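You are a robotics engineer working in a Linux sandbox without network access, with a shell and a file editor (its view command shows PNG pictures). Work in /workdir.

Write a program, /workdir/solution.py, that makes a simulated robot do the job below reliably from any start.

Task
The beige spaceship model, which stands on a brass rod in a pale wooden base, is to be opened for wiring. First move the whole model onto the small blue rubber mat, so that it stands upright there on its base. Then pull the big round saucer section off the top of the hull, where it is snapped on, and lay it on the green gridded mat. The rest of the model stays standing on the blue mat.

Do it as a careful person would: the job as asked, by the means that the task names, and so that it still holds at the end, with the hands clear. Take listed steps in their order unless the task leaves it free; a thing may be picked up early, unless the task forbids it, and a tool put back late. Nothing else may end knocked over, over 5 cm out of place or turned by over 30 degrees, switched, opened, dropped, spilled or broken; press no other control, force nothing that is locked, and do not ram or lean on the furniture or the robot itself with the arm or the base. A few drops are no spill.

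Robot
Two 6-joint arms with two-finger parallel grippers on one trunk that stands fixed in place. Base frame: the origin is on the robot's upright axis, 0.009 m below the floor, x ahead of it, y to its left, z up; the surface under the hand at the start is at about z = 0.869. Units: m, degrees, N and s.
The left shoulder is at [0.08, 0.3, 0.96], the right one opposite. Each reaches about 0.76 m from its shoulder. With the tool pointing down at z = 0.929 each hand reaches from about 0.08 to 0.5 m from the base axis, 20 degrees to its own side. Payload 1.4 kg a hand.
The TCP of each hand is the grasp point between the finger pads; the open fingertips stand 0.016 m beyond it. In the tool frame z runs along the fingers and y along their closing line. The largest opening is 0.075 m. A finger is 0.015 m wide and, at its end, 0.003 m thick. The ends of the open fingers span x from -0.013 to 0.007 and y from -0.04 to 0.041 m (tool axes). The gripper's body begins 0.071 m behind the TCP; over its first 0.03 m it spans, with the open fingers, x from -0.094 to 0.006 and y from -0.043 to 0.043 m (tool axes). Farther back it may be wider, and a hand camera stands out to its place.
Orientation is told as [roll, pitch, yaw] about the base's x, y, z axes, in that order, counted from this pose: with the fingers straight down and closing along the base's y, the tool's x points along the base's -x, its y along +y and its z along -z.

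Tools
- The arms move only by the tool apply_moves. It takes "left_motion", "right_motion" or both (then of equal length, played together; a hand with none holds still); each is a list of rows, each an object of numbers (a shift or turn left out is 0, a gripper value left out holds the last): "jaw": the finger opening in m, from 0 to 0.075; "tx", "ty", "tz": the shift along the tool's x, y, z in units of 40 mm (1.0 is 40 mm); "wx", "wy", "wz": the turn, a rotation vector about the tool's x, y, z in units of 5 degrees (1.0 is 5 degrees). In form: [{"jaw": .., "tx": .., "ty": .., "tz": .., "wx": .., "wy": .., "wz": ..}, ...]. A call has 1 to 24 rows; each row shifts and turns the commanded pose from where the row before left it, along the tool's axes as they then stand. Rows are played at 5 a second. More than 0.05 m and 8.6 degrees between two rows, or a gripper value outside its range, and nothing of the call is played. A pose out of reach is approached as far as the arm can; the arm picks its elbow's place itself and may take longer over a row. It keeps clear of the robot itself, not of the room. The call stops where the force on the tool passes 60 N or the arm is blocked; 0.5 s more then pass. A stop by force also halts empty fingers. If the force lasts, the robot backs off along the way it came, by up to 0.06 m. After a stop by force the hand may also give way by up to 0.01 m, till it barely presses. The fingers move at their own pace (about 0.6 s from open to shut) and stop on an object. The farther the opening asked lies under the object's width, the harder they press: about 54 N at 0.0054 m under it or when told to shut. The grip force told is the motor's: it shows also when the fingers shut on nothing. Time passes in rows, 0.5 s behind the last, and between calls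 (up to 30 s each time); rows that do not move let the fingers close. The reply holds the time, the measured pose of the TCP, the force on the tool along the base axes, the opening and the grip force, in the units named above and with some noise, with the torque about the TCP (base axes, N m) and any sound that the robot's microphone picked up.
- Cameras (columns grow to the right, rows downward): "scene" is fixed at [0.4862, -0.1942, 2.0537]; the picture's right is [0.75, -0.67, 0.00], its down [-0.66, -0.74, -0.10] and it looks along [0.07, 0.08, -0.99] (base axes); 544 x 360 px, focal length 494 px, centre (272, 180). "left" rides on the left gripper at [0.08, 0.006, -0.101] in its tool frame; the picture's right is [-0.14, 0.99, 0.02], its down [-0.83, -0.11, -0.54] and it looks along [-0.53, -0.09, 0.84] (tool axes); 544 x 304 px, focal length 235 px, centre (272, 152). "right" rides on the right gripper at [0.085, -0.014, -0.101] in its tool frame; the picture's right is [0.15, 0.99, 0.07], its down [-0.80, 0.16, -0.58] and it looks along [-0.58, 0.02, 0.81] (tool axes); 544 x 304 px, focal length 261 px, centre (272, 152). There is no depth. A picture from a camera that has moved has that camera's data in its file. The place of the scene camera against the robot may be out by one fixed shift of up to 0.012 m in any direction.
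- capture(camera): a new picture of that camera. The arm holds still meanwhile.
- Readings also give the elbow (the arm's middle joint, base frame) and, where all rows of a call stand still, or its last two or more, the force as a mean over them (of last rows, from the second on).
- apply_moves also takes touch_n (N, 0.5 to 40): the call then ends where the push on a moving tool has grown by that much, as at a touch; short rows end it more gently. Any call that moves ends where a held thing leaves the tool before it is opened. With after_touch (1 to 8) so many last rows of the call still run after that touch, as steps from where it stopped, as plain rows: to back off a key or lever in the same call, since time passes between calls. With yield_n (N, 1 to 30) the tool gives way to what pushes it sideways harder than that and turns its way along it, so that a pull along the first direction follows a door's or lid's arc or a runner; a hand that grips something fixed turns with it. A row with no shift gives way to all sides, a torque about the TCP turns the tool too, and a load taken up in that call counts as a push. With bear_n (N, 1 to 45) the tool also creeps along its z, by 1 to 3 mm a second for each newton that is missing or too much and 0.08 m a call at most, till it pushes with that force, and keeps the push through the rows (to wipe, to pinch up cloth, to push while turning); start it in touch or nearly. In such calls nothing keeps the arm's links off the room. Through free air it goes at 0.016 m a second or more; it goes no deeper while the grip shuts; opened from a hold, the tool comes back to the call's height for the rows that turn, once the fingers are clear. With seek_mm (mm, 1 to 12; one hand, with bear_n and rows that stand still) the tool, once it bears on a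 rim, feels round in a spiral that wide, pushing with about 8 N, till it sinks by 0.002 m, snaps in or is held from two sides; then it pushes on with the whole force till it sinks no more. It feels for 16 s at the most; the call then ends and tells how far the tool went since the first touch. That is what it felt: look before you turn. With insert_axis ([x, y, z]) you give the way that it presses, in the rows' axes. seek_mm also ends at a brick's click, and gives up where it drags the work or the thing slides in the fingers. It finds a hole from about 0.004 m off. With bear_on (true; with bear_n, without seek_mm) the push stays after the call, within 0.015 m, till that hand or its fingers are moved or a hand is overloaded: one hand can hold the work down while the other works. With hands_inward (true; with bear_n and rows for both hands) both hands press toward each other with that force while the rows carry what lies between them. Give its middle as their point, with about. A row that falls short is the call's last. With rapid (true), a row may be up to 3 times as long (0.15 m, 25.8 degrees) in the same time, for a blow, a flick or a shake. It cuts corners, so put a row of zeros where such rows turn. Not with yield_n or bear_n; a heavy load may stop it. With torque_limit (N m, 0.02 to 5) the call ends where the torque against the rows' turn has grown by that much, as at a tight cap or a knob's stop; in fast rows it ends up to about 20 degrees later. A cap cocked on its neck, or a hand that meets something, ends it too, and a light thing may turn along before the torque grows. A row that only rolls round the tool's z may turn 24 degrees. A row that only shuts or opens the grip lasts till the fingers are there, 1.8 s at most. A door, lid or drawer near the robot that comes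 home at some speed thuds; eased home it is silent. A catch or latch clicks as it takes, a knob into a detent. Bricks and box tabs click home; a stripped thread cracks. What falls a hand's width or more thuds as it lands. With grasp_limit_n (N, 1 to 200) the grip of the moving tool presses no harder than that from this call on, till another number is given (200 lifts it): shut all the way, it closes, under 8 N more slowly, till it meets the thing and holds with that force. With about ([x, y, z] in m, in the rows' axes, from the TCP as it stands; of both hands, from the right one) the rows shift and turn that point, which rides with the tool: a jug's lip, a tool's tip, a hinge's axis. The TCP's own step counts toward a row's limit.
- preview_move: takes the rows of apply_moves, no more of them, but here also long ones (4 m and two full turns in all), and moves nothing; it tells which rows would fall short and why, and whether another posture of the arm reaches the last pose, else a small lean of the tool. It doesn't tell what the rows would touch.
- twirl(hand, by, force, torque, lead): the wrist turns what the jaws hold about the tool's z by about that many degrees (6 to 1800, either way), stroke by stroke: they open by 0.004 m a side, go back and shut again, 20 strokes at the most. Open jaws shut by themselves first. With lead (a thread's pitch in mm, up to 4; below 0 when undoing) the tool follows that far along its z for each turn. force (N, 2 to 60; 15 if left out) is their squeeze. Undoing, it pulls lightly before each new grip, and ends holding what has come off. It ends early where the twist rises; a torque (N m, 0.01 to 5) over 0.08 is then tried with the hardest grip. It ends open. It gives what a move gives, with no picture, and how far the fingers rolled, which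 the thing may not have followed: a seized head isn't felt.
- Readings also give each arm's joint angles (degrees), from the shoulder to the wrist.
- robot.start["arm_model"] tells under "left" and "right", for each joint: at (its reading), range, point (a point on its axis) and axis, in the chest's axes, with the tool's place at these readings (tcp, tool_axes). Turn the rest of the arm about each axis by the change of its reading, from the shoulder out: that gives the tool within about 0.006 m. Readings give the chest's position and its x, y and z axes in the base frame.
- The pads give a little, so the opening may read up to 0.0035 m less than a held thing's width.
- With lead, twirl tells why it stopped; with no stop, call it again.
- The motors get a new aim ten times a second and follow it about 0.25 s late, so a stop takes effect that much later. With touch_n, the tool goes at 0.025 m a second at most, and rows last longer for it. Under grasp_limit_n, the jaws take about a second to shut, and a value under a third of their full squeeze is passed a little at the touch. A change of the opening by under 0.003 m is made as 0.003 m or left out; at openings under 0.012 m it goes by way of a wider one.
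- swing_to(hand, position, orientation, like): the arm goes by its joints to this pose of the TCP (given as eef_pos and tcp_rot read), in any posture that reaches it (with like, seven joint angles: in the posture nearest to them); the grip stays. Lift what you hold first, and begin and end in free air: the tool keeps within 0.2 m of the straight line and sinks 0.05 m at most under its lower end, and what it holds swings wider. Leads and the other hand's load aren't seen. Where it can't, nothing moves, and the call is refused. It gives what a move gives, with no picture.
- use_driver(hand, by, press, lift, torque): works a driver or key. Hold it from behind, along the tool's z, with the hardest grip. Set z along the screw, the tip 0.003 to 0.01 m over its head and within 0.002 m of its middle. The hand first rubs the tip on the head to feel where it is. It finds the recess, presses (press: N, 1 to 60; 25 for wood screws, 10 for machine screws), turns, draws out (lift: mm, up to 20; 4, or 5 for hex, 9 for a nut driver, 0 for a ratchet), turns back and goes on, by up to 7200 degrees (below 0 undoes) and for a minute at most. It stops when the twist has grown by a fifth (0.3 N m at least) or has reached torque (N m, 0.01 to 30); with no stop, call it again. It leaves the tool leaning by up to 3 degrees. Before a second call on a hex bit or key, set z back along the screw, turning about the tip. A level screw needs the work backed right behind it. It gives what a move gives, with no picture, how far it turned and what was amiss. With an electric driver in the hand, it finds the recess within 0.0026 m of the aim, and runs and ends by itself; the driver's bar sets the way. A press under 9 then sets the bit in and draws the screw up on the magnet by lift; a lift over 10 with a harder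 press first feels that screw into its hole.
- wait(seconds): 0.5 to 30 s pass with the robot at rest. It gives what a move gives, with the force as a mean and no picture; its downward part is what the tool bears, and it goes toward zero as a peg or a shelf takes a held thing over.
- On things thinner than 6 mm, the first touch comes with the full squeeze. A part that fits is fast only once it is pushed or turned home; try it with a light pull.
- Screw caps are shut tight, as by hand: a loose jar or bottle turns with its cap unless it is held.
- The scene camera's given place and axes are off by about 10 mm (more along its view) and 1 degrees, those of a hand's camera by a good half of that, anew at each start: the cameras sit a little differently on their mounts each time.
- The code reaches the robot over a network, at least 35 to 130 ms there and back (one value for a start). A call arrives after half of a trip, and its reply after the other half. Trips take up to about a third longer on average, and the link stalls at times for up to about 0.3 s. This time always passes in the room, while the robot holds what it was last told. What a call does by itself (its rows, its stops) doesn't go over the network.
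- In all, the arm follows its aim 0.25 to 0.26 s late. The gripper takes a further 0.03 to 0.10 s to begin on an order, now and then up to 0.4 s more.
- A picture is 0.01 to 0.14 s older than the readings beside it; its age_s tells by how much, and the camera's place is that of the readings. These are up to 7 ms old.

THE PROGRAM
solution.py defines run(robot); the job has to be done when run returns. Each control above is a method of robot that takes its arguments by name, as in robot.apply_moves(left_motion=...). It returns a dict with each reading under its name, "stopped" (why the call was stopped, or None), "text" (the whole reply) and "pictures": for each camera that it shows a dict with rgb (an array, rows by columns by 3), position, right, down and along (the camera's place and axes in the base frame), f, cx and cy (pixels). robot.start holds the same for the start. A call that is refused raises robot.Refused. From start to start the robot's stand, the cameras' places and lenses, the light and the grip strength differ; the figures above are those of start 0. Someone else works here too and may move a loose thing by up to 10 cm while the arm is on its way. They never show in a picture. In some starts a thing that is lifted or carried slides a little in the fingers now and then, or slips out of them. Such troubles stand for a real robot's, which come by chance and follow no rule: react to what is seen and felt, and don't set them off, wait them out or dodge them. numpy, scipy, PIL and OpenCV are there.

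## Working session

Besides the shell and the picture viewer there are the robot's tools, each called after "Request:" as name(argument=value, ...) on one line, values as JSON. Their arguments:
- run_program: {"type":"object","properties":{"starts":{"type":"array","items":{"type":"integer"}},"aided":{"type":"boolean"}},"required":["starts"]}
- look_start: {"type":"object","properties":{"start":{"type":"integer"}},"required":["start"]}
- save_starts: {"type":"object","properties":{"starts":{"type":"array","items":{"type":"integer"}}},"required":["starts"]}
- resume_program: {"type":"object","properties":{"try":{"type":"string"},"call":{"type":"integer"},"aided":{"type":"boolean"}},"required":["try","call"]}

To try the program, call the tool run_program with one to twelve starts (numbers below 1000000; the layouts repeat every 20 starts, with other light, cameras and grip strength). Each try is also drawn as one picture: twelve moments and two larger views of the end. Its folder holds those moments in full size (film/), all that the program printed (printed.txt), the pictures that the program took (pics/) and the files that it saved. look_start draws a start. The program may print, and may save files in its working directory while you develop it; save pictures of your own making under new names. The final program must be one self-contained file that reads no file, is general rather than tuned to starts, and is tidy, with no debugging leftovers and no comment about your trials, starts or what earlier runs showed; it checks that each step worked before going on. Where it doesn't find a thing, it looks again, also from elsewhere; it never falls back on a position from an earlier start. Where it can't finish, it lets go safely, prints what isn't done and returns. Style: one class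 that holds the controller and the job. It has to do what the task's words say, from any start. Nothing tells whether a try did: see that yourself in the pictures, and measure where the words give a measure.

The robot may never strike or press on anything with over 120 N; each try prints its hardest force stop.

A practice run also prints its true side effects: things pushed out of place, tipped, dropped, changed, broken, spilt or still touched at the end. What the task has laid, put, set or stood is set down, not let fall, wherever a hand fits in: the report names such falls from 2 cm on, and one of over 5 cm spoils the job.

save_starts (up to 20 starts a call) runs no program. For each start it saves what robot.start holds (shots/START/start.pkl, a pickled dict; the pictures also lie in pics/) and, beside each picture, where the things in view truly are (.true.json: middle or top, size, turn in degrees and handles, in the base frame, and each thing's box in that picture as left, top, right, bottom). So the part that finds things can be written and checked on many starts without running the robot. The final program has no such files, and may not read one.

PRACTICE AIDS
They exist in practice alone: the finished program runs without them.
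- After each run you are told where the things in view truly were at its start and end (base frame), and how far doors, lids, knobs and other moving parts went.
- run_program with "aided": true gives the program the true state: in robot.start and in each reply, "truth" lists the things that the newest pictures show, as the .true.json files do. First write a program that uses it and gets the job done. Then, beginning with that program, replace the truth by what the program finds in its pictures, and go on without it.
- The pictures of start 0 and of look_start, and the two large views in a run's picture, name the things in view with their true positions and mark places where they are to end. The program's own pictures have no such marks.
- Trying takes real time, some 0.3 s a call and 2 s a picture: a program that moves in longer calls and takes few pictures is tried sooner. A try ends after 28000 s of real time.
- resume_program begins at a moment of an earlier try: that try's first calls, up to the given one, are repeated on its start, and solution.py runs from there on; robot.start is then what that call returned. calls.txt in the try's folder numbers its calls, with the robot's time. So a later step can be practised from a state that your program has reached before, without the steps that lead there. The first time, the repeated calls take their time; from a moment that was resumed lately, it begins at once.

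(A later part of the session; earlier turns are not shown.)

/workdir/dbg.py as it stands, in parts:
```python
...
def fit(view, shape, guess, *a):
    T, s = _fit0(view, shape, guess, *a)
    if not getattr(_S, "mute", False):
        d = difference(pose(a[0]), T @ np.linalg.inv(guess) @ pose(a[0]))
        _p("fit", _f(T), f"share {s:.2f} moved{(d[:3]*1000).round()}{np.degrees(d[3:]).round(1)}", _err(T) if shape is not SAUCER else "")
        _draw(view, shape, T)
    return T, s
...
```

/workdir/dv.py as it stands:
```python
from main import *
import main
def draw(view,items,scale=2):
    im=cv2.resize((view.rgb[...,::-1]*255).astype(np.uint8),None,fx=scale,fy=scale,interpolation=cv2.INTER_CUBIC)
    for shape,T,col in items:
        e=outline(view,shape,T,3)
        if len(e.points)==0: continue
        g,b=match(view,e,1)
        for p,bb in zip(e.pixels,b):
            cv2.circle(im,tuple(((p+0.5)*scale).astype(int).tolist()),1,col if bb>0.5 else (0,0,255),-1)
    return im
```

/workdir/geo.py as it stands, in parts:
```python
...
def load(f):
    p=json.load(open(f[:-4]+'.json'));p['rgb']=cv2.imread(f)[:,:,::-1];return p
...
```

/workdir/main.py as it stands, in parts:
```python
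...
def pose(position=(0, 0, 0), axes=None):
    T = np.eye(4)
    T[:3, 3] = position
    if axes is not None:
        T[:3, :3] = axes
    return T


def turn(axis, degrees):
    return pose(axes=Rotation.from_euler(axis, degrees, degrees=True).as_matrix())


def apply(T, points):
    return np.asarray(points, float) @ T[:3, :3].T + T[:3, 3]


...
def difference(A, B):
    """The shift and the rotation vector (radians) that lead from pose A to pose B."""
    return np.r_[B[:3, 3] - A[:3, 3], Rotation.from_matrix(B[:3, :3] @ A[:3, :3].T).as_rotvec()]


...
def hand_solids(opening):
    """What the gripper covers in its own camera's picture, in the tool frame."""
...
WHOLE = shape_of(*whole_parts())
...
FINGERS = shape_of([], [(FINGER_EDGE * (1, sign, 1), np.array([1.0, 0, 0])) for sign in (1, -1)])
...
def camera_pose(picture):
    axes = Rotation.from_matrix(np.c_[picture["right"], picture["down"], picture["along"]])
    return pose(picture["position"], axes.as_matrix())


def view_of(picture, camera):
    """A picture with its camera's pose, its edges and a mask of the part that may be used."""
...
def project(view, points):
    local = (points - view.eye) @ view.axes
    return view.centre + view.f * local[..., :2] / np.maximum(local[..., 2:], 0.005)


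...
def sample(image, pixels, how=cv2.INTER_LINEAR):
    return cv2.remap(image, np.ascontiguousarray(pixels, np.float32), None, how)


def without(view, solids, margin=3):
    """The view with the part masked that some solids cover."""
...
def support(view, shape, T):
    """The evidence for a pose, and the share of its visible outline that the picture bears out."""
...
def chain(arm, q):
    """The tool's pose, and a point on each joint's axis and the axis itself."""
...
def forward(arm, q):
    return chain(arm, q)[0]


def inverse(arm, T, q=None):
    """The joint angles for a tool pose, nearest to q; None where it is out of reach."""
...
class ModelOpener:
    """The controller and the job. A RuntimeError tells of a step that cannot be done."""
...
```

Request:
run_program(starts=[0,8], aided=true)

```text
start 0: the program ran to its end; ended at 66 s after 37 calls; force stops 0; side effects: none; picture: runs/012_start0/film.png
truly, at the start (base frame, m): spaceship model middle [0.744, -0.099, 1.041], turned -90.0 degrees; soldering mat top [0.525, 0.029, 0.872], turned -84.0 degrees; green work mat middle [0.452, -0.34, 0.87], turned -90.0 degrees; soft dusting brush middle [0.6, 0.474, 0.873], turned -38.0 degrees; silicone soldering mat middle [0.525, 0.029, 0.871], turned -90.0 degrees; wiring note middle [0.72, -0.333, 0.869], its own corners [[0.619, -0.269, 0.869], [0.621, -0.399, 0.869], [0.821, -0.397, 0.869], [0.819, -0.267, 0.869]], 100% lying open; black lead middle [0.691, -0.485, 0.872]; red lead middle [0.693, -0.496, 0.872]
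truly, at the end (base frame, m): spaceship model middle [0.744, -0.099, 1.041], turned -90.0 degrees; soldering mat top [0.525, 0.029, 0.872], turned -84.0 degrees; green work mat middle [0.452, -0.34, 0.87], turned -90.0 degrees; soft dusting brush middle [0.6, 0.474, 0.873], turned -38.0 degrees
truly, parts that move: fine current knob turns from 0 (shut) to 300 (open) degrees: 0 at the start, 0 to 0 on the way, 0 at the end; current knob turns from 0 (shut) to 300 (open) degrees: 150 at the start, 150 to 150 on the way, 150 at the end; fine voltage knob turns from 0 (shut) to 300 (open) degrees: 0 at the start, 0 to 0 on the way, 0 at the end; voltage knob turns from 0 (shut) to 300 (open) degrees: 0 at the start, 0 to 0 on the way, 0 at the end; heat dial turns from 0 (shut) to 270 (open) degrees: 0 at the start, 0 to 0 on the way, 0 at the end; red rocker switch turns from -12 (shut) to 12 (open) degrees: -12 at the start, -12 to -12 on the way, -12 at the end
g0.1
right -20 [{'name': 'fine enamelled wire', 'centre': [0.718, -0.114, 1.046], 'corners': [[0.738, -0.041, 1.047], [0.717, -0.038, 0.998], [0.708, -0.186, 1.064], [0.721, -0.182, 1.167]], 'top_z': 1.167}, {'name': 'fine yellow wire', 'centre': [0.751, -0.014, 1.12], 'corners': [[0.752, 0.056, 1.121], [0.752, 0.056, 1.121], [0.746, -0.08, 1.161], [0.746, -0.08, 1.161]], 'top_z': 1.161}]
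[ 21] travel right [ 22.   2. 117. -17. 101.   2.] -> True err[ 1.  3. -2.][-0.1  0.8 -0.1] F[3.9 3.1 1.1] w0.075 g0.0
right 10 [{'name': 'fine enamelled wire', 'centre': [0.718, -0.114, 1.046], 'corners': [[0.738, -0.041, 1.047], [0.717, -0.038, 0.998], [0.708, -0.186, 1.064], [0.721, -0.182, 1.167]], 'top_z': 1.167}, {'name': 'fine yellow wire', 'centre': [0.751, -0.014, 1.12], 'corners': [[0.752, 0.056, 1.121], [0.752, 0.056, 1.121], [0.746, -0.08, 1.161], [0.746, -0.08, 1.161]], 'top_z': 1.161}]
[ 24] travel right [  0.  12. 106. -17.  56.  -7.] -> True err[-3. -0.  0.][ 0.2  0.4 -0.2] F[-3.6  1.2 -1.7] w0.075 g0.0
right 35 [{'name': 'fine enamelled wire', 'centre': [0.718, -0.114, 1.046], 'corners': [[0.738, -0.041, 1.047], [0.717, -0.038, 0.998], [0.708, -0.186, 1.064], [0.721, -0.182, 1.167]], 'top_z': 1.167}]
[ 26] park right
[ 27]   travel right [-50. -45. 145.  10.  90.   0.] -> True err[4. 0. 7.][-0.7 -0.4  0.4] F[ 2.  -1.   2.5] w0.075 g0.1
[ 27] =park -> True 
[ 28] travel left [ 29.   8. 103.  -1.  84.  -2.] -> True err[-3.  4.  0.][0.1 0.4 0.6] F[-2.9  2.8 -0.9] w0.075 g0.0
left -35 [{'name': 'fine enamelled wire', 'centre': [0.718, -0.114, 1.046], 'corners': [[0.738, -0.041, 1.047], [0.717, -0.038, 0.998], [0.708, -0.186, 1.064], [0.721, -0.182, 1.167]], 'top_z': 1.167}]
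[ 31] travel left [  9.  19.  87.  11.  48. -19.] -> True err[-2. -1.  3.][-0.1 -0.2  0.4] F[-0.9 -1.1  0.3] w0.075 g0.1
left -55 [{'name': 'fine enamelled wire', 'centre': [0.718, -0.114, 1.046], 'corners': [[0.738, -0.041, 1.047], [0.717, -0.038, 0.998], [0.708, -0.186, 1.064], [0.721, -0.182, 1.167]], 'top_z': 1.167}]
[ 34] travel left [ 47.  20.  88.   6. 120.  12.] -> True err[0. 2. 2.][ 0.2 -0.1 -0.1] F[ 1.2 -1.3  1.1] w0.075 g0.1
left -15 [{'name': 'fine enamelled wire', 'centre': [0.718, -0.114, 1.046], 'corners': [[0.738, -0.041, 1.047], [0.717, -0.038, 0.998], [0.708, -0.186, 1.064], [0.721, -0.182, 1.167]], 'top_z': 1.167}]
[ 36] park left
[ 37]   travel left [-50. -45. 145.  10.  90.   0.] -> True err[ 2. -0.  3.][ 0.3 -0.4  0. ] F[4.6 0.5 3. ] w0.075 g0.0
[ 37] =park -> True

start 8: the program ran to its end; ended at 65 s after 37 calls; force stops 0; side effects: none; picture: runs/012_start8/film.png
truly, at the start (base frame, m): spaceship model middle [0.731, -0.108, 1.038], turned -92.0 degrees; soldering mat top [0.515, 0.027, 0.868], turned -86.0 degrees; green work mat middle [0.431, -0.34, 0.867], turned -92.0 degrees; soft dusting brush middle [0.615, 0.449, 0.869], turned -84.0 degrees; silicone soldering mat middle [0.515, 0.027, 0.867], turned -92.0 degrees; red paint brush middle [0.709, 0.421, 0.869], turned -123.0 degrees; wiring note middle [0.699, -0.341, 0.865], its own corners [[0.6, -0.274, 0.865], [0.598, -0.404, 0.865], [0.798, -0.408, 0.865], [0.8, -0.278, 0.865]], 100% lying open; black lead middle [0.665, -0.493, 0.868]; red lead middle [0.671, -0.5, 0.868]; sanding block middle [0.667, 0.632, 0.88], turned -92.0 degrees; ribbed paint test plate middle [0.806, 0.456, 0.868], turned -110.0 degrees
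truly, at the end (base frame, m): spaceship model middle [0.731, -0.108, 1.038], turned -92.0 degrees; soldering mat top [0.515, 0.027, 0.868], turned -86.0 degrees; green work mat middle [0.431, -0.34, 0.867], turned -92.0 degrees; soft dusting brush middle [0.615, 0.449, 0.869], turned -84.0 degrees
truly, parts that move: heat dial turns from 0 (shut) to 270 (open) degrees: 0 at the start, 0 to 0 on the way, 0 at the end
.075 g0.1
right -20 [{'name': 'fine enamelled wire', 'centre': [0.704, -0.122, 1.043], 'corners': [[0.726, -0.05, 1.043], [0.705, -0.046, 0.995], [0.692, -0.194, 1.061], [0.705, -0.19, 1.163]], 'top_z': 1.163}]
[ 21] travel right [ 18.  -2. 121. -17.  98.   2.] -> True err[ 1.  2. -4.][-0.   0.5 -0.3] F[4.5 1.9 0.9] w0.075 g0.0
right 10 [{'name': 'fine enamelled wire', 'centre': [0.704, -0.122, 1.043], 'corners': [[0.726, -0.05, 1.043], [0.705, -0.046, 0.995], [0.692, -0.194, 1.061], [0.705, -0.19, 1.163]], 'top_z': 1.163}]
[ 24] travel right [ -4.  10. 109. -16.  52.  -8.] -> True err[-2.  2.  0.][ 0.1  0.2 -0.3] F[-3.   1.1 -0.9] w0.075 g0.0
right 35 [{'name': 'fine enamelled wire', 'centre': [0.704, -0.122, 1.043], 'corners': [[0.726, -0.05, 1.043], [0.705, -0.046, 0.995], [0.692, -0.194, 1.061], [0.705, -0.19, 1.163]], 'top_z': 1.163}]
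[ 26] park right
[ 27]   travel right [-50. -45. 145.  10.  90.   0.] -> True err[ 1. -0.  3.][-0.6 -0.4  0.3] F[ 1.5 -0.6  0.6] w0.075 g0.0
[ 27] =park -> True 
[ 28] travel left [ 33.   9. 102.  -1.  88.  -1.] -> True err[-2.  5. -2.][0.1 0.4 0.4] F[-3.6  3.  -1.5] w0.075 g0.0
left -35 [{'name': 'fine enamelled wire', 'centre': [0.704, -0.122, 1.043], 'corners': [[0.726, -0.05, 1.043], [0.705, -0.046, 0.995], [0.692, -0.194, 1.061], [0.705, -0.19, 1.163]], 'top_z': 1.163}, {'name': 'fine yellow wire', 'centre': [0.74, -0.024, 1.116], 'corners': [[0.744, 0.047, 1.118], [0.744, 0.047, 1.118], [0.733, -0.089, 1.158], [0.733, -0.089, 1.158]], 'top_z': 1.158}]
[ 31] travel left [ 13.  17.  90.   9.  51. -17.] -> True err[-2. -1.  1.][ 0.  -0.4  0.2] F[-4.5  0.7 -1.8] w0.075 g0.0
left -55 [{'name': 'fine enamelled wire', 'centre': [0.704, -0.122, 1.043], 'corners': [[0.726, -0.05, 1.043], [0.705, -0.046, 0.995], [0.692, -0.194, 1.061], [0.705, -0.19, 1.163]], 'top_z': 1.163}]
[ 34] travel left [ 50.  22.  84.   8. 123.  14.] -> True err[-2.  2.  2.][ 0.   0.  -0.3] F[-4.2  7.6 -3. ] w0.075 g0.2
left -15 [{'name': 'fine enamelled wire', 'centre': [0.704, -0.122, 1.043], 'corners': [[0.726, -0.05, 1.043], [0.705, -0.046, 0.995], [0.692, -0.194, 1.061], [0.705, -0.19, 1.163]], 'top_z': 1.163}, {'name': 'fine yellow wire', 'centre': [0.74, -0.024, 1.116], 'corners': [[0.744, 0.047, 1.118], [0.744, 0.047, 1.118], [0.733, -0.089, 1.158], [0.733, -0.089, 1.158]], 'top_z': 1.158}]
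[ 36] park left
[ 37]   travel left [-50. -45. 145.  10.  90.   0.] -> True err[1. 2. 2.][ 0.4 -0.3  0. ] F[2.3 2.3 4.4] w0.075 g0.1
[ 37] =park -> True
```

```bash
cd /workdir && cat > d4.py <<'E'
import pickle,sys
from dv import *
np.set_printoptions(precision=3,suppress=True,linewidth=200)
out,tr=pickle.load(open(f'runs/{sys.argv[1]}/w.pkl','rb'))
o=tr['spaceship model'];T0=pose(o['centre'])@turn('z',o['yaw'])@pose((.055,.006,-.1725))
w=tr['fine enamelled wire'];print(apply(np.linalg.inv(T0),w['corners']))
ims=[];vs=[]
for side,p,C,tool in out:
    v=without(view_of(p,C),[apply(tool,s) for s in hand_solids(.075)])
    T,s=fit(v,WHOLE,T0,tool[:3,3],.012,3)
    d=difference(pose(tool[:3,3]),T@np.linalg.inv(T0)@pose(tool[:3,3]))
    print(side,round(s,2),(d[:3]*1000).round(),np.degrees(d[3:]).round(1))
    vs.append(without(view_of(p,np.linalg.inv(T)@C),[apply(np.linalg.inv(T)@tool,s) for s in hand_solids(.075)]))
    ims.append(cv2.resize(p['rgb'][::-1,::-1,::-1],None,fx=1.7,fy=1.7,interpolation=cv2.INTER_CUBIC))
pickle.dump(vs,open('v/vs.pkl','wb'))
k=[0,1,2,3,4,7][:len(ims)]
cv2.imwrite('v/m.png',np.vstack([np.hstack([ims[a],ims[b]]) for a,b in zip(k[::2],k[1::2])]))
E
python3 d4.py 012_start8;python3 d4.py 012_start0
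```

```text
[[-0.113 -0.013  0.177]
 [-0.116 -0.034  0.129]
 [ 0.032 -0.042  0.195]
 [ 0.028 -0.029  0.297]]
right 0.8 [  7.   3. -19.] [-1.   0.6 -0.6]
right 0.72 [ -0.   2. -11.] [-0.5  2.5 -1.2]
right 0.69 [ 3.  1. -8.] [-0.7  2.5 -0.1]
right 0.8 [ 9. -0. -7.] [-2.   1.2 -0.4]
right 0.74 [  8.   6. -14.] [-0.9  1.8 -2.4]
right 0.69 [  6.   5. -16.] [-0.1  1.5 -1.7]
left 0.77 [-2. -2.  8.] [-3.5 -0.9 -0.6]
left 0.78 [3. 4. 6.] [-2.5 -1.1 -1.1]
left 0.8 [0. 0. 7.] [-4.4 -0.4 -1. ]
[[-0.113 -0.012  0.178]
 [-0.116 -0.033  0.13 ]
 [ 0.032 -0.042  0.196]
 [ 0.028 -0.029  0.299]]
right 0.77 [ 3.  6. -3.] [ 2.4  0.8 -0.7]
right 0.76 [-1.  4. -4.] [ 2.9  0.7 -1. ]
right 0.8 [-2. -2.  2.] [ 2.7  1.2 -0.8]
right 0.82 [ 9.  6. -5.] [ 2.6  0.6 -1.5]
right 0.8 [ 4.  6. -7.] [ 2.5 -0.1 -1.2]
right 0.78 [-1.  2. -6.] [ 2.2  0.8 -0.5]
left 0.77 [ 3. -0. -1.] [-2.6 -0.1 -2.3]
left 0.79 [2. 5. 0.] [-1.9 -0.3 -2.1]
left 0.82 [ 5.  2. -0.] [-3.1  0.6 -2.3]
```

View /workdir/v/m.png

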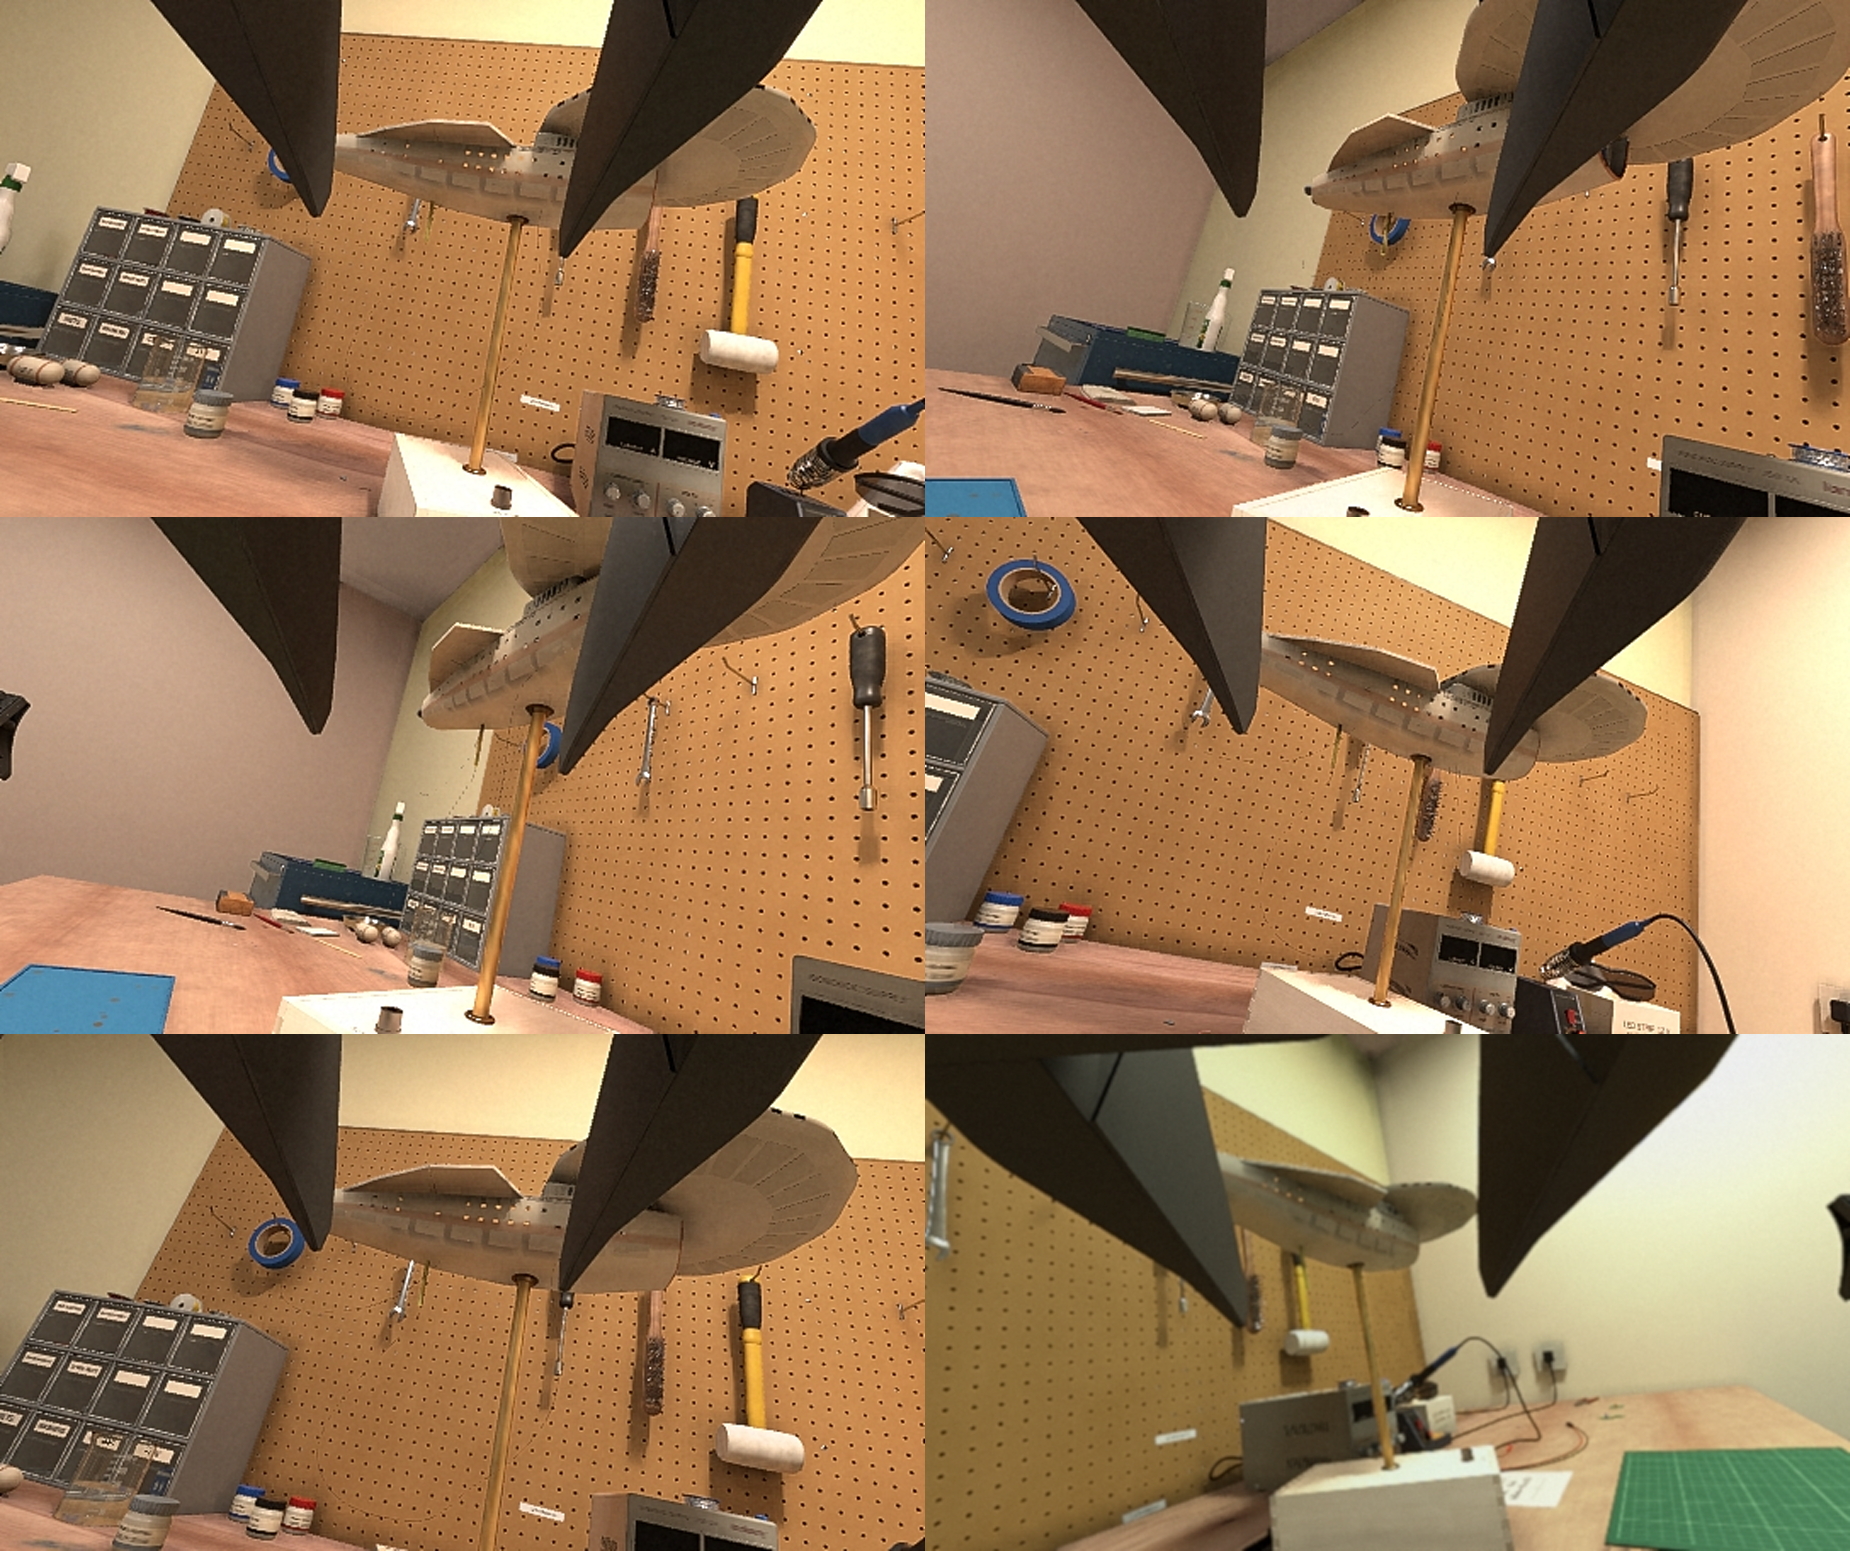

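```bash
cd /workdir && cat > d5.py <<'E'
import pickle,sys
from dv import *
vs=pickle.load(open('v/vs.pkl','rb'))
ims=[]
for k in (4,5,3):
    v=vs[k]
    x,z=np.meshgrid(np.arange(-.16,.08,.0004),np.arange(.33,.05,-.0004))
    im=(sample(v.rgb,project(v,np.dstack([x,x*0-.04,z])),cv2.INTER_CUBIC).clip(0,1)*255).astype(np.uint8)[...,::-1].copy()
    for X in np.arange(-.15,.08,.05):
        u=int((X+.16)/.0004);cv2.line(im,(u,0),(u,12),(255,255,0));cv2.putText(im,'%.2f'%X,(u-15,25),0,.4,(255,255,0))
    for Z in np.arange(.1,.33,.05):
        u=int((.33-Z)/.0004);cv2.line(im,(0,u),(12,u),(255,255,0));cv2.putText(im,'%.2f'%Z,(14,u+4),0,.4,(255,255,0))
    ims.append(im)
cv2.imwrite('v/m.png',np.hstack(ims))
E
python3 d5.py
```

```text
(no output)
```

View /workdir/v/m.png

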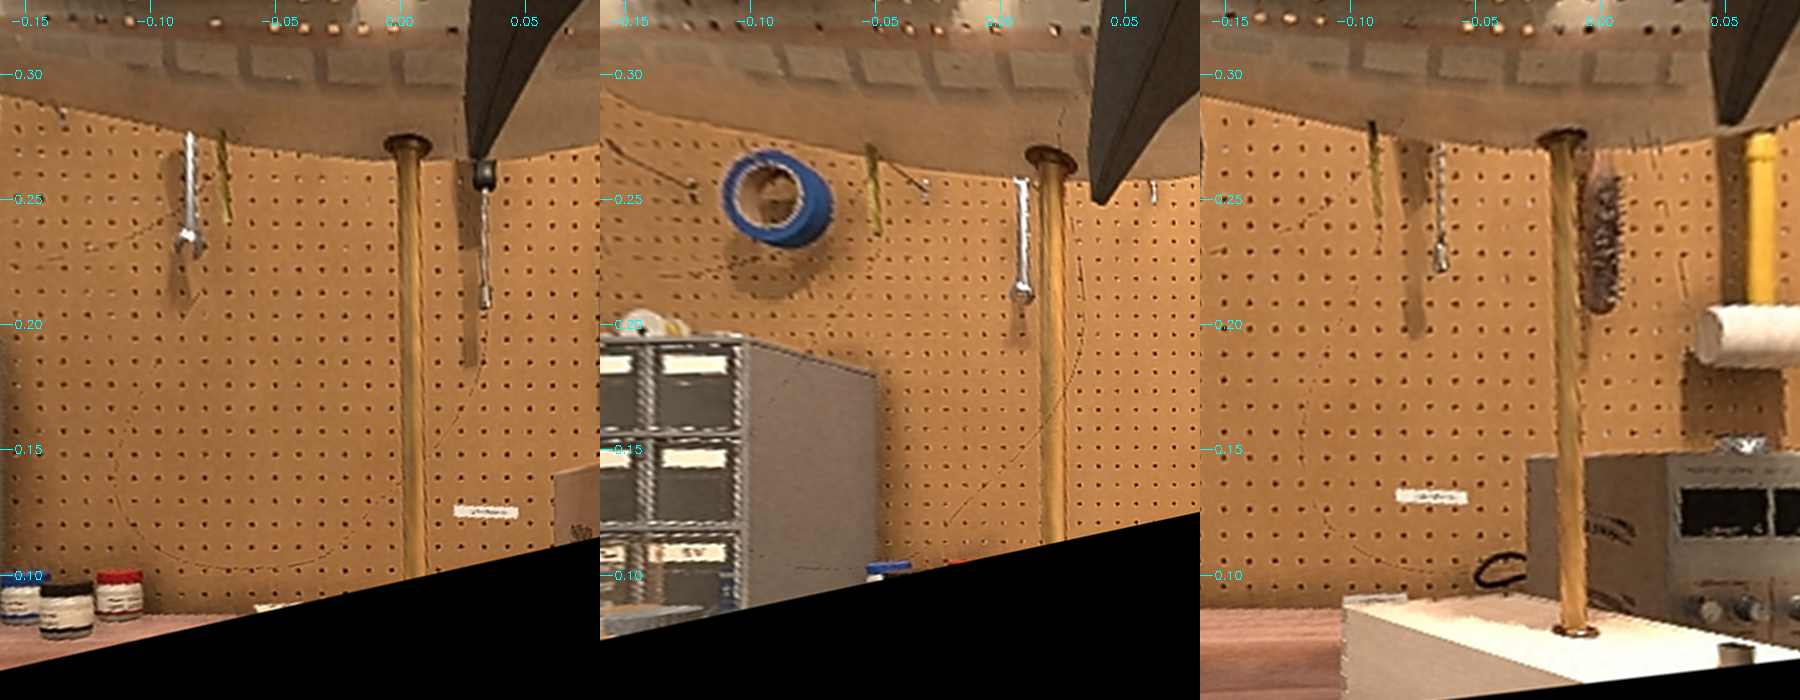

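```bash
cd /workdir && cat runs/011_start9/pics/012_left.json; cat > d6.py <<'E'
import pickle,sys,json,glob
from dv import *
np.set_printoptions(precision=3,suppress=True,linewidth=200)
class R: pass
def load(f):
    j=json.load(open(f+'.json'));p=dict(j);p['rgb']=cv2.imread(f+'.png')[...,::-1];return p
run,i,side=sys.argv[1],int(sys.argv[2]),sys.argv[3]
r=R();r.start=pickle.load(open(f'shots/{i}/start.pkl','rb'));m=ModelOpener(r)
mount=np.linalg.inv(m.tool(side))@camera_pose(r.start['pictures'][side])
tr={o['name']:o for o in json.load(open(f'shots/{i}/pics/000_scene.true.json'))['things']}
o=tr['spaceship model'];T0=pose(o['centre'])@turn('z',o['yaw'])@pose((.055,.006,-.1725))
fs=[f[:-4] for f in sorted(glob.glob(f'runs/{run}/pics/*_{side}.png'))]
p=load(fs[1]);C=camera_pose(p);tool=C@np.linalg.inv(mount);v=view_of(p,C)
for sw in (0.15,0.7):
    seen,s=fit(v,FINGERS,tool,v.eye,.005,sw);cam=np.linalg.inv(seen)@C
    d=difference(mount,cam);print('cal',sw,round(s,2),d[:3]*1000,np.degrees(d[3:]))
    ims=[]
    for f in fs[2:11]:
        p=load(f);tool=camera_pose(p)@np.linalg.inv(mount)
        w=without(view_of(p,tool@cam),[apply(tool,s) for s in hand_solids(.075)])
        T,s=fit(w,WHOLE,T0,tool[:3,3],.012,3)
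        d=difference(pose(tool[:3,3]),T@np.linalg.inv(T0)@pose(tool[:3,3]))
        print(f[-9:],round(s,2),(d[:3]*1000).round(),np.degrees(d[3:]).round(1),np.round(support(w,WHOLE,T)[0]))
        ims.append(draw(w,[(WHOLE,T,(0,255,0))])[::-1,::-1])
cv2.imwrite('v/m.png',cv2.resize(np.vstack([np.hstack([ims[0],ims[2]]),np.hstack([ims[3],ims[5]])]),None,fx=.75,fy=.75,interpolation=cv2.INTER_AREA))
E
python3 d6.py 011_start9 9 left
```

```text
{"position": [0.1924, 0.3039, 1.1083], "right": [0.106, 0.9882, 0.1104], "down": [0.1308, -0.1239, 0.9837], "along": [0.9857, -0.0898, -0.1424], "f": 259.0, "cx": 272.0, "cy": 152.0, "age_s": 0.038}cal 0.15 0.8 [-7.172  2.466  3.086] [-0.077  0.1    0.201]
/012_left 0.84 [ 1.  1. 17.] [-1.6 -6.5 -0.8] 146.0
/015_left 0.8 [ -3. -14.  18.] [-4.8 -4.9 -0.1] 127.0
/018_left 0.73 [-21.   5.  32.] [-1.8 -5.3 -1.2] 154.0
/021_left 0.71 [-20.   4.  26.] [-1.  -7.  -1.1] 151.0
/024_left 0.65 [-22.   5.  24.] [-0.8 -7.7 -0.7] 139.0
/028_left 0.71 [-24.   3.  26.] [-1.2 -7.1 -1.1] 150.0
/030_left 0.52 [-15.  -0.   8.] [ 4.3  2.  -6.3] 93.0
/035_left 0.58 [-11.   3.  19.] [ 4.9  2.6 -3.6] 105.0
/040_left 0.59 [-10.   4.   6.] [ 0.8 -2.3 -2.2] 100.0
cal 0.7 0.0 [ -33.177  -86.205 -527.013] [-86.001  19.991 -14.73 ]
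/012_left 0.0 [0. 0. 0.] [ 0.  0. -0.] 0.0
/015_left 0.2 [-3.  1. -8.] [-3.5  4.2  1.5] 1.0
/018_left 0.0 [0. 0. 0.] [ 0.  0. -0.] 0.0
/021_left 0.0 [0. 0. 0.] [ 0.  0. -0.] 0.0
/024_left 0.0 [0. 0. 0.] [ 0.  0. -0.] 0.0
/028_left 0.0 [0. 0. 0.] [ 0.  0. -0.] 0.0
/030_left 0.0 [0. 0. 0.] [ 0.  0. -0.] 0.0
/035_left 0.0 [0. 0. 0.] [ 0.  0. -0.] 0.0
/040_left 0.0 [0. 0. 0.] [ 0.  0. -0.] 0.0
```

View /workdir/v/m.png

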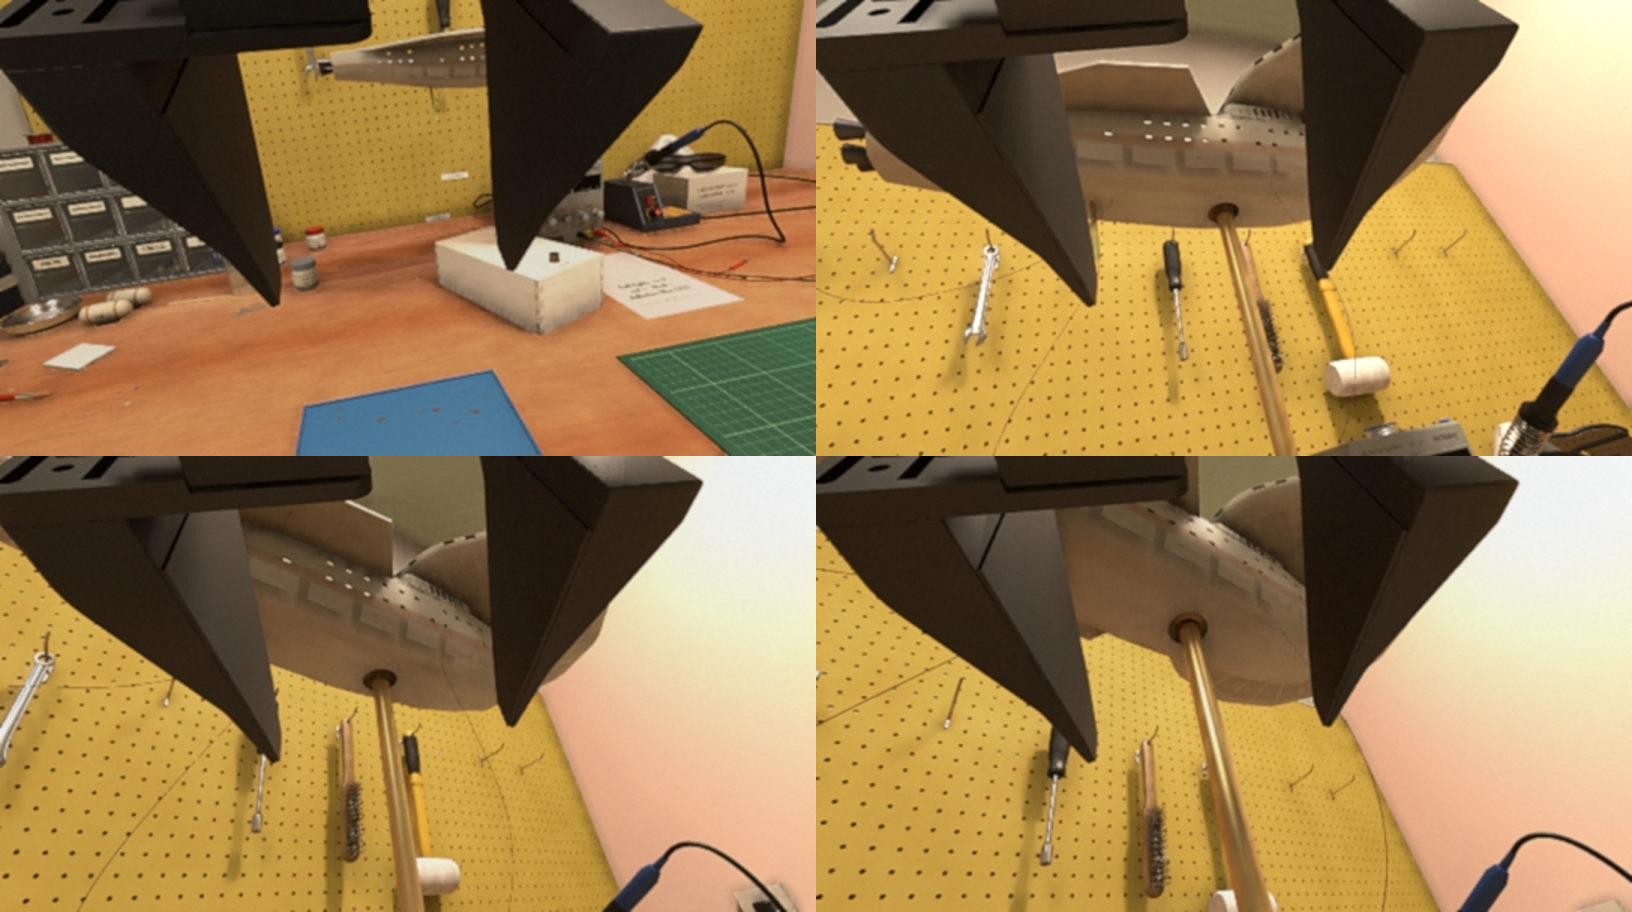

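```bash
cd /workdir && python3 - <<'E'
s=open('d6.py').read()
s=s.replace('for sw in (0.15,0.7):','for sw in (0.15,):').replace("T,s=fit(w,WHOLE,T0,tool[:3,3],.012,3)","T,s=fit(w,WHOLE,T0,tool[:3,3],.02,4);T,s=fit(w,WHOLE,T,tool[:3,3],.02,4)")
open('d6.py','w').write(s)
E
python3 d6.py 011_start9 9 left; python3 - <<'E'
import json
for i in range(20):
    if i==4: continue
    print(i,[o['size'] for o in json.load(open(f'/workdir/shots/{i}/pics/000_scene.true.json'))['things'] if o['name']=='spaceship model'],end='')
E
```

```text
cal 0.15 0.8 [-7.172  2.466  3.086] [-0.077  0.1    0.201]
/012_left 0.84 [ 1.  2. 17.] [-1.6 -6.5 -0.9] 145.0
/015_left 0.8 [ -2. -15.  18.] [-4.8 -4.9 -0. ] 127.0
/018_left 0.73 [-21.   5.  33.] [-1.7 -5.1 -1.3] 156.0
/021_left 0.71 [-20.   4.  26.] [-1.  -7.  -1.1] 152.0
/024_left 0.65 [-22.   4.  23.] [-0.8 -8.  -0.6] 140.0
/028_left 0.71 [-24.   3.  26.] [-1.2 -7.1 -1.1] 150.0
/030_left 0.72 [-22.   4.  40.] [-0.4 -4.6 -2.3] 148.0
/035_left 0.57 [-12.   4.  13.] [ 4.7  1.8 -0.4] 105.0
/040_left 0.72 [-20.  12.  22.] [-1.8 -6.9 -2. ] 146.0
0 [[0.326, 0.237, 0.345]]1 [[0.326, 0.237, 0.345]]2 [[0.326, 0.237, 0.345]]3 [[0.326, 0.237, 0.345]]5 [[0.326, 0.237, 0.345]]6 [[0.326, 0.237, 0.345]]7 [[0.326, 0.237, 0.345]]8 [[0.326, 0.237, 0.345]]9 [[0.326, 0.237, 0.345]]10 [[0.326, 0.237, 0.345]]11 [[0.326, 0.237, 0.345]]12 [[0.326, 0.237, 0.345]]13 [[0.326, 0.237, 0.345]]14 [[0.326, 0.237, 0.345]]15 [[0.326, 0.237, 0.345]]16 [[0.326, 0.237, 0.345]]17 [[0.326, 0.237, 0.345]]18 [[0.326, 0.237, 0.345]]19 [[0.326, 0.237, 0.345]]
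```

View /workdir/v/m.png

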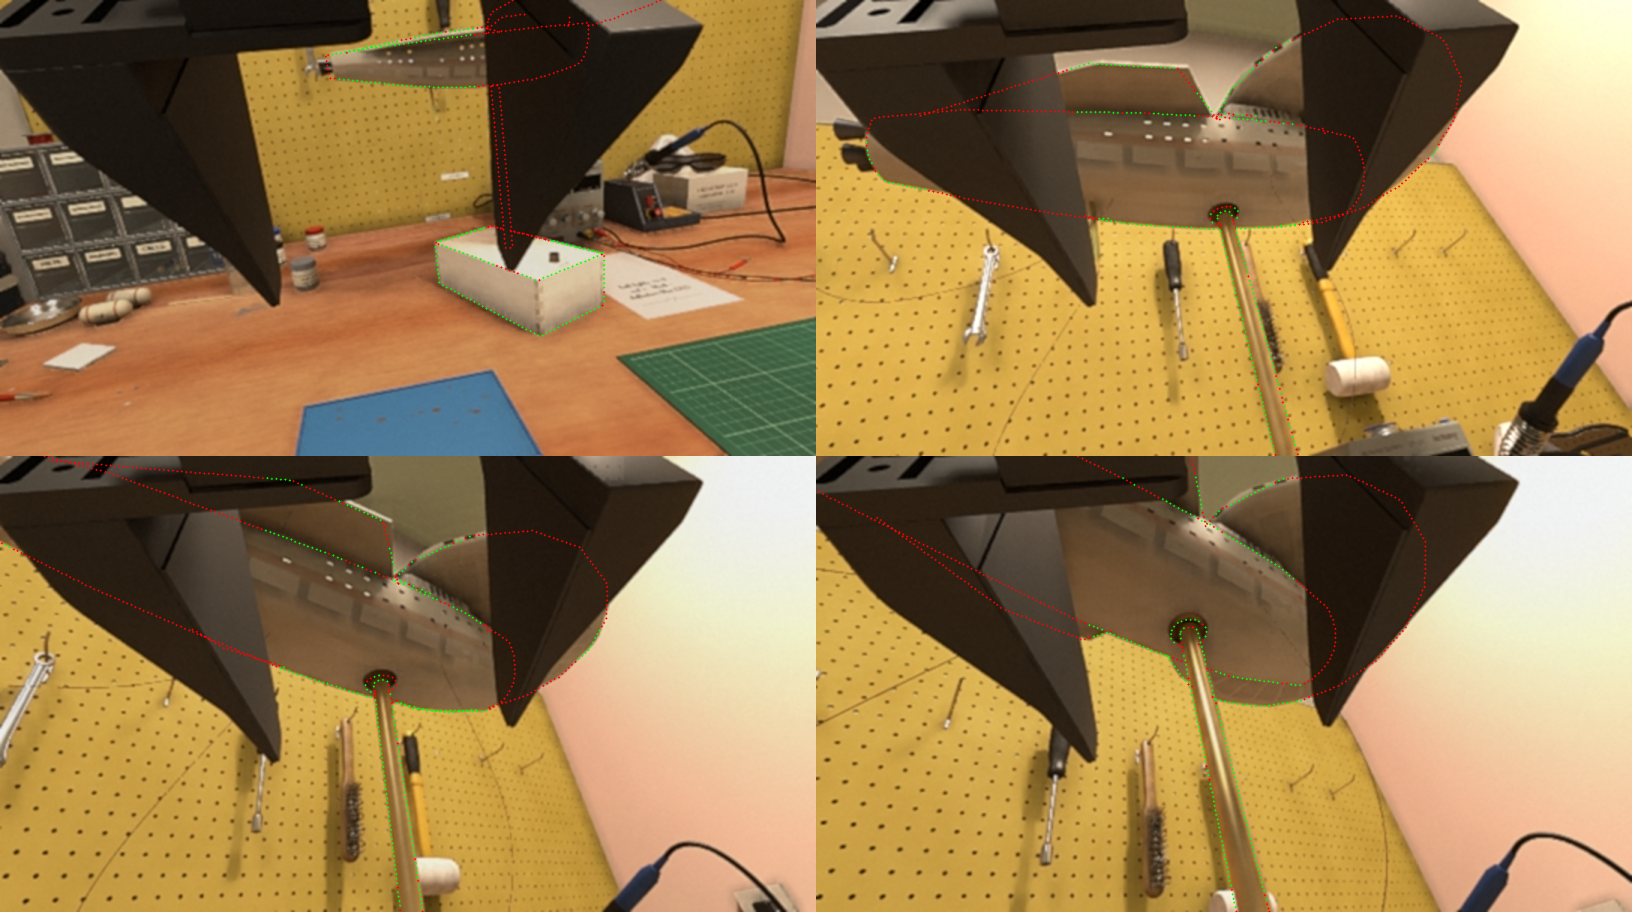

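```bash
cd /workdir && cat > d7.py <<'E'
import pickle,sys,json,glob
from dv import *
np.set_printoptions(precision=1,suppress=True,linewidth=200)
class R: pass
def load(f):
    j=json.load(open(f+'.json'));p=dict(j);p['rgb']=cv2.imread(f+'.png')[...,::-1];return p
for run,i,side,n in (('011_start9',9,'left',11),('012_start0',0,'right',20),('012_start0',0,'left',20),('012_start8',8,'right',20),('012_start8',8,'left',20)):
    r=R();r.start=pickle.load(open(f'shots/{i}/start.pkl','rb'));m=ModelOpener(r);arm=m.arms[side]
    mount=np.linalg.inv(m.tool(side))@camera_pose(r.start['pictures'][side])
    tr={o['name']:o for o in json.load(open(f'shots/{i}/pics/000_scene.true.json'))['things']}
    o=tr['spaceship model'];T0=pose(o['centre'])@turn('z',o['yaw'])@pose((.055,.006,-.1725))
    fs=[f[:-4] for f in sorted(glob.glob(f'runs/{run}/pics/*_{side}.png'))][:n]
    if (i,side)==(0,'right'): fs+=[f[:-4] for f in sorted(glob.glob(f'runs/011_start0/pics/*_{side}.png'))][2:7]
    p=load(fs[1]);C=camera_pose(p);tool=C@np.linalg.inv(mount);v=view_of(p,C)
    seen,s=fit(v,FINGERS,tool,v.eye,.005,.15);cam=np.linalg.inv(seen)@C
    A=[];b=[];qs=[]
    for f in fs[2:]:
        p=load(f);tool=camera_pose(p)@np.linalg.inv(mount)
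        w=without(view_of(p,tool@cam),[apply(tool,s) for s in hand_solids(.075)])
        T,s=fit(w,WHOLE,T0,tool[:3,3],.02,4);T,s=fit(w,WHOLE,T,tool[:3,3],.02,4)
        if s<.62: continue
        true=T0@np.linalg.inv(T)@tool;q=inverse(arm,tool);_,pts,ax=chain(arm,q)
        A.append(np.radians(np.c_[np.cross(ax,tool[:3,3]-pts),ax].T));b.append(difference(tool,true));qs.append(q)
    W=np.r_[[1/.003]*3,[1/np.radians(.7)]*3];U=np.r_[[1000]*3,[57.3]*3]
    M=np.vstack([a*W[:,None] for a in A]+[np.eye(6)/3]);y=np.r_[np.concatenate([x*W for x in b]),np.zeros(6)]
    dq=np.linalg.lstsq(M,y,rcond=None)[0]
    print(run,side,'dq',dq,'at start pose',difference(forward(arm,arm.at),forward(arm,arm.at+dq))*U)
    for a,x,q in zip(A,b,qs): print('   ',q.round(),x*U,'res',(x-a@dq)*U)
E
python3 d7.py
```

```text
011_start9 left dq [ 0.7  4.1 -4.   6.3  2.3 -0.3] at start pose [-10.    2.7  -3.1   2.3   6.4  -1.1]
    [  0. -25. 105.  60.  91.   1.] [ -2.8  -1.4 -17.1   1.6   6.5   0.9] res [  3.7  -4.9 -11.3  -0.3   0.2   0.3]
    [ 35. -25. 105.  60.  90.   0.] [  1.   16.3 -16.3   4.8   4.9   0. ] res [  4.3   9.8 -10.4  -0.4   0.8  -0.5]
    [ 13.  12. 114. -36.  90.  -0.] [ 18.1  -3.5 -34.8   1.7   5.1   1.3] res [ 5.2 -0.4 -3.7  0.  -1.  -0.2]
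    [  3.  18. 105. -33.  60.  -0.] [ 16.8  -3.7 -28.7   1.    7.    1.1] res [ 1.5 -1.6  1.7  0.4  0.7 -0.4]
    [  3.  22. 106. -45.  57.   1.] [ 18.4  -3.9 -26.3   0.8   8.    0.6] res [ 0.6 -1.5  4.9  0.6  1.7 -0.9]
    [  6.  30.  96. -44.  61.   0.] [ 21.   -1.9 -29.1   1.2   7.1   1.1] res [ 4.4  1.6  5.   0.6  0.9 -0.4]
    [ 10.  42.  77. -36.  65.  -0.] [ 19.1  -3.3 -41.9   0.4   4.6   2.3] res [ 5.3  1.4 -4.  -0.6 -1.6  0.8]
    [  8.  43.  71. -27.  61.  -0.] [ 18.  -10.7 -24.7   1.8   6.9   2. ] res [ 6.  -6.3 12.9  0.7  0.8  0.5]
012_start0 right dq [ 0.5 -0.7 -0.3  1.3  1.1 -2.4] at start pose [-2.8 -2.8  5.1 -1.1  0.3  2.9]
    [ 23.  -7. 116.   3. 102.   5.] [-3.6 -5.7  3.3 -2.5 -0.8  0.7] res [-0.  -3.2 -0.1  0.2 -0.5  0.3]
    [-10.  16.  90.  16.  40. -25.] [ 1.7 -3.6  4.7 -3.  -0.5  1.1] res [ 3.  -4.8  1.  -0.9  0.7  0.8]
    [-15.  46.  39.  58.  25. -50.] [ 1.6  2.2 -1.9 -2.8 -1.1  0.9] res [ 3.5 -0.7 -6.3 -0.9  0.3  0.2]
    [ 47.  25.  76.  32. 149.  38.] [-9.4 -6.4  4.5 -2.6 -0.6  1.8] res [-3.8 -2.8 -2.7  0.2 -1.   1.3]
    [ 22.   3. 116. -15. 102.   3.] [-4.3 -5.4  7.5 -2.5  0.2  1.3] res [-1.3 -3.6  3.8  0.1  0.4  1.3]
    [  0.  12. 107. -16.  56.  -7.] [ 0.8 -1.6  5.7 -2.3 -0.7  0.6] res [ 1.5 -2.   1.9 -0.2  0.4  0.7]
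    [ 13.   9. 118. -36.  90.   0.] [-0.9 -4.9  8.  -2.3  0.2  0.1] res [ 0.8 -4.3  4.5  0.1  0.4  0.6]
    [ 16.  28.  99. -37. 101.   0.] [-3.5 -2.   5.3 -2.2  0.3 -0.5] res [-1.2 -1.9  0.6  0.3  0.3  0.1]
    [ 16.  28.  98. -36. 100.   2.] [-4.4  1.1  5.8 -2.2  0.5 -0.5] res [-2.2  1.2  1.2  0.3  0.5  0.1]
    [ 15.  37.  83. -31. 100.   2.] [-4.4  2.5  4.2 -2.2  0.6 -0.5] res [-2.   2.1 -1.1  0.2  0.5  0.2]
    [ 13.  54.  53. -18.  98.   2.] [-1.1  4.3  6.9 -1.9  0.8 -0.8] res [ 1.6  3.4  0.8  0.5  0.7 -0.2]
012_start0 left dq [ 1.6 -0.1 -0.8  2.   4.2 -0.6] at start pose [-3.4  5.8  5.1  4.2  1.  -2.2]
    [ 29.   7. 103.  -0.  84.  -2.] [-3.3 -0.   0.9  2.5 -0.1  2.5] res [-0.8  0.6  1.1  0.3 -0.1  0.4]
    [  9.  18.  88.  11.  48. -19.] [-2.2 -4.9 -0.4  1.8  0.1  2.3] res [-2.5 -0.3  1.9 -0.6 -0.2  0.3]
    [ 47.  19.  88.   6. 120.  12.] [-4.9 -1.5  0.4  3.1 -0.7  2.4] res [ 2.  -3.1 -2.4  0.6 -0.1  0.4]
012_start8 right dq [-0.6 -2.   0.7 -0.5 -1.5 -0.3] at start pose [ 0.3  1.6  5.2  1.5 -1.8 -0.3]
    [ 19. -11. 120.   4.  98.   3.] [-11.1  -8.1  22.    0.7   0.2   1.3] res [-7.2 -6.5 12.2 -0.1  1.8  0.4]
    [-13.  15.  91.  19.  38. -29.] [ 0.  -2.6 11.2  0.5 -2.4  1.3] res [ 6.  -1.9 -2.8  0.3 -0.3  0.5]
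    [-17.  48.  34.  67.  24. -57.] [-2.8 -1.3  8.2  0.6 -2.3  0.1] res [ 1.4  0.4 -9.2  0.  -0.  -0.2]
    [ 45.  18.  85.  28. 149.  37.] [-8.7  0.2  6.9  2.1 -1.2  0.4] res [-7.9  4.1 -2.8  0.4 -0.8 -0.3]
    [ 19.  -1. 121. -16.  99.   2.] [-8.7 -8.3 13.6  0.9 -1.7  2.6] res [-4.8 -5.9  1.8  0.3 -0.1  1.6]
    [ -3.   9. 109. -16.  53.  -8.] [-6.6 -5.6 16.4  0.1 -1.4  1.8] res [-0.2 -4.1  2.9  0.1  0.5  0.8]
012_start8 left dq [ 0.8  1.  -1.5  3.1  2.3 -1.6] at start pose [-5.9  3.1  2.5  2.3  2.6 -2.5]
    [ 33.   8. 103.  -1.  88.  -1.] [ 1.3  2.4 -8.   3.5  0.9  0.6] res [ 1.6  1.7 -0.1  0.2  0.1 -0.2]
    [ 13.  17.  91.   8.  51. -17.] [-2.7 -4.4 -6.1  2.5  1.1  1.2] res [-3.9 -3.   2.3  0.1  0.1  0.5]
    [ 50.  21.  85.   8. 123.  13.] [-0.2  0.3 -7.4  4.3  0.4  1. ] res [ 3.2 -2.  -1.2  0.3 -0.1  0.3]
```

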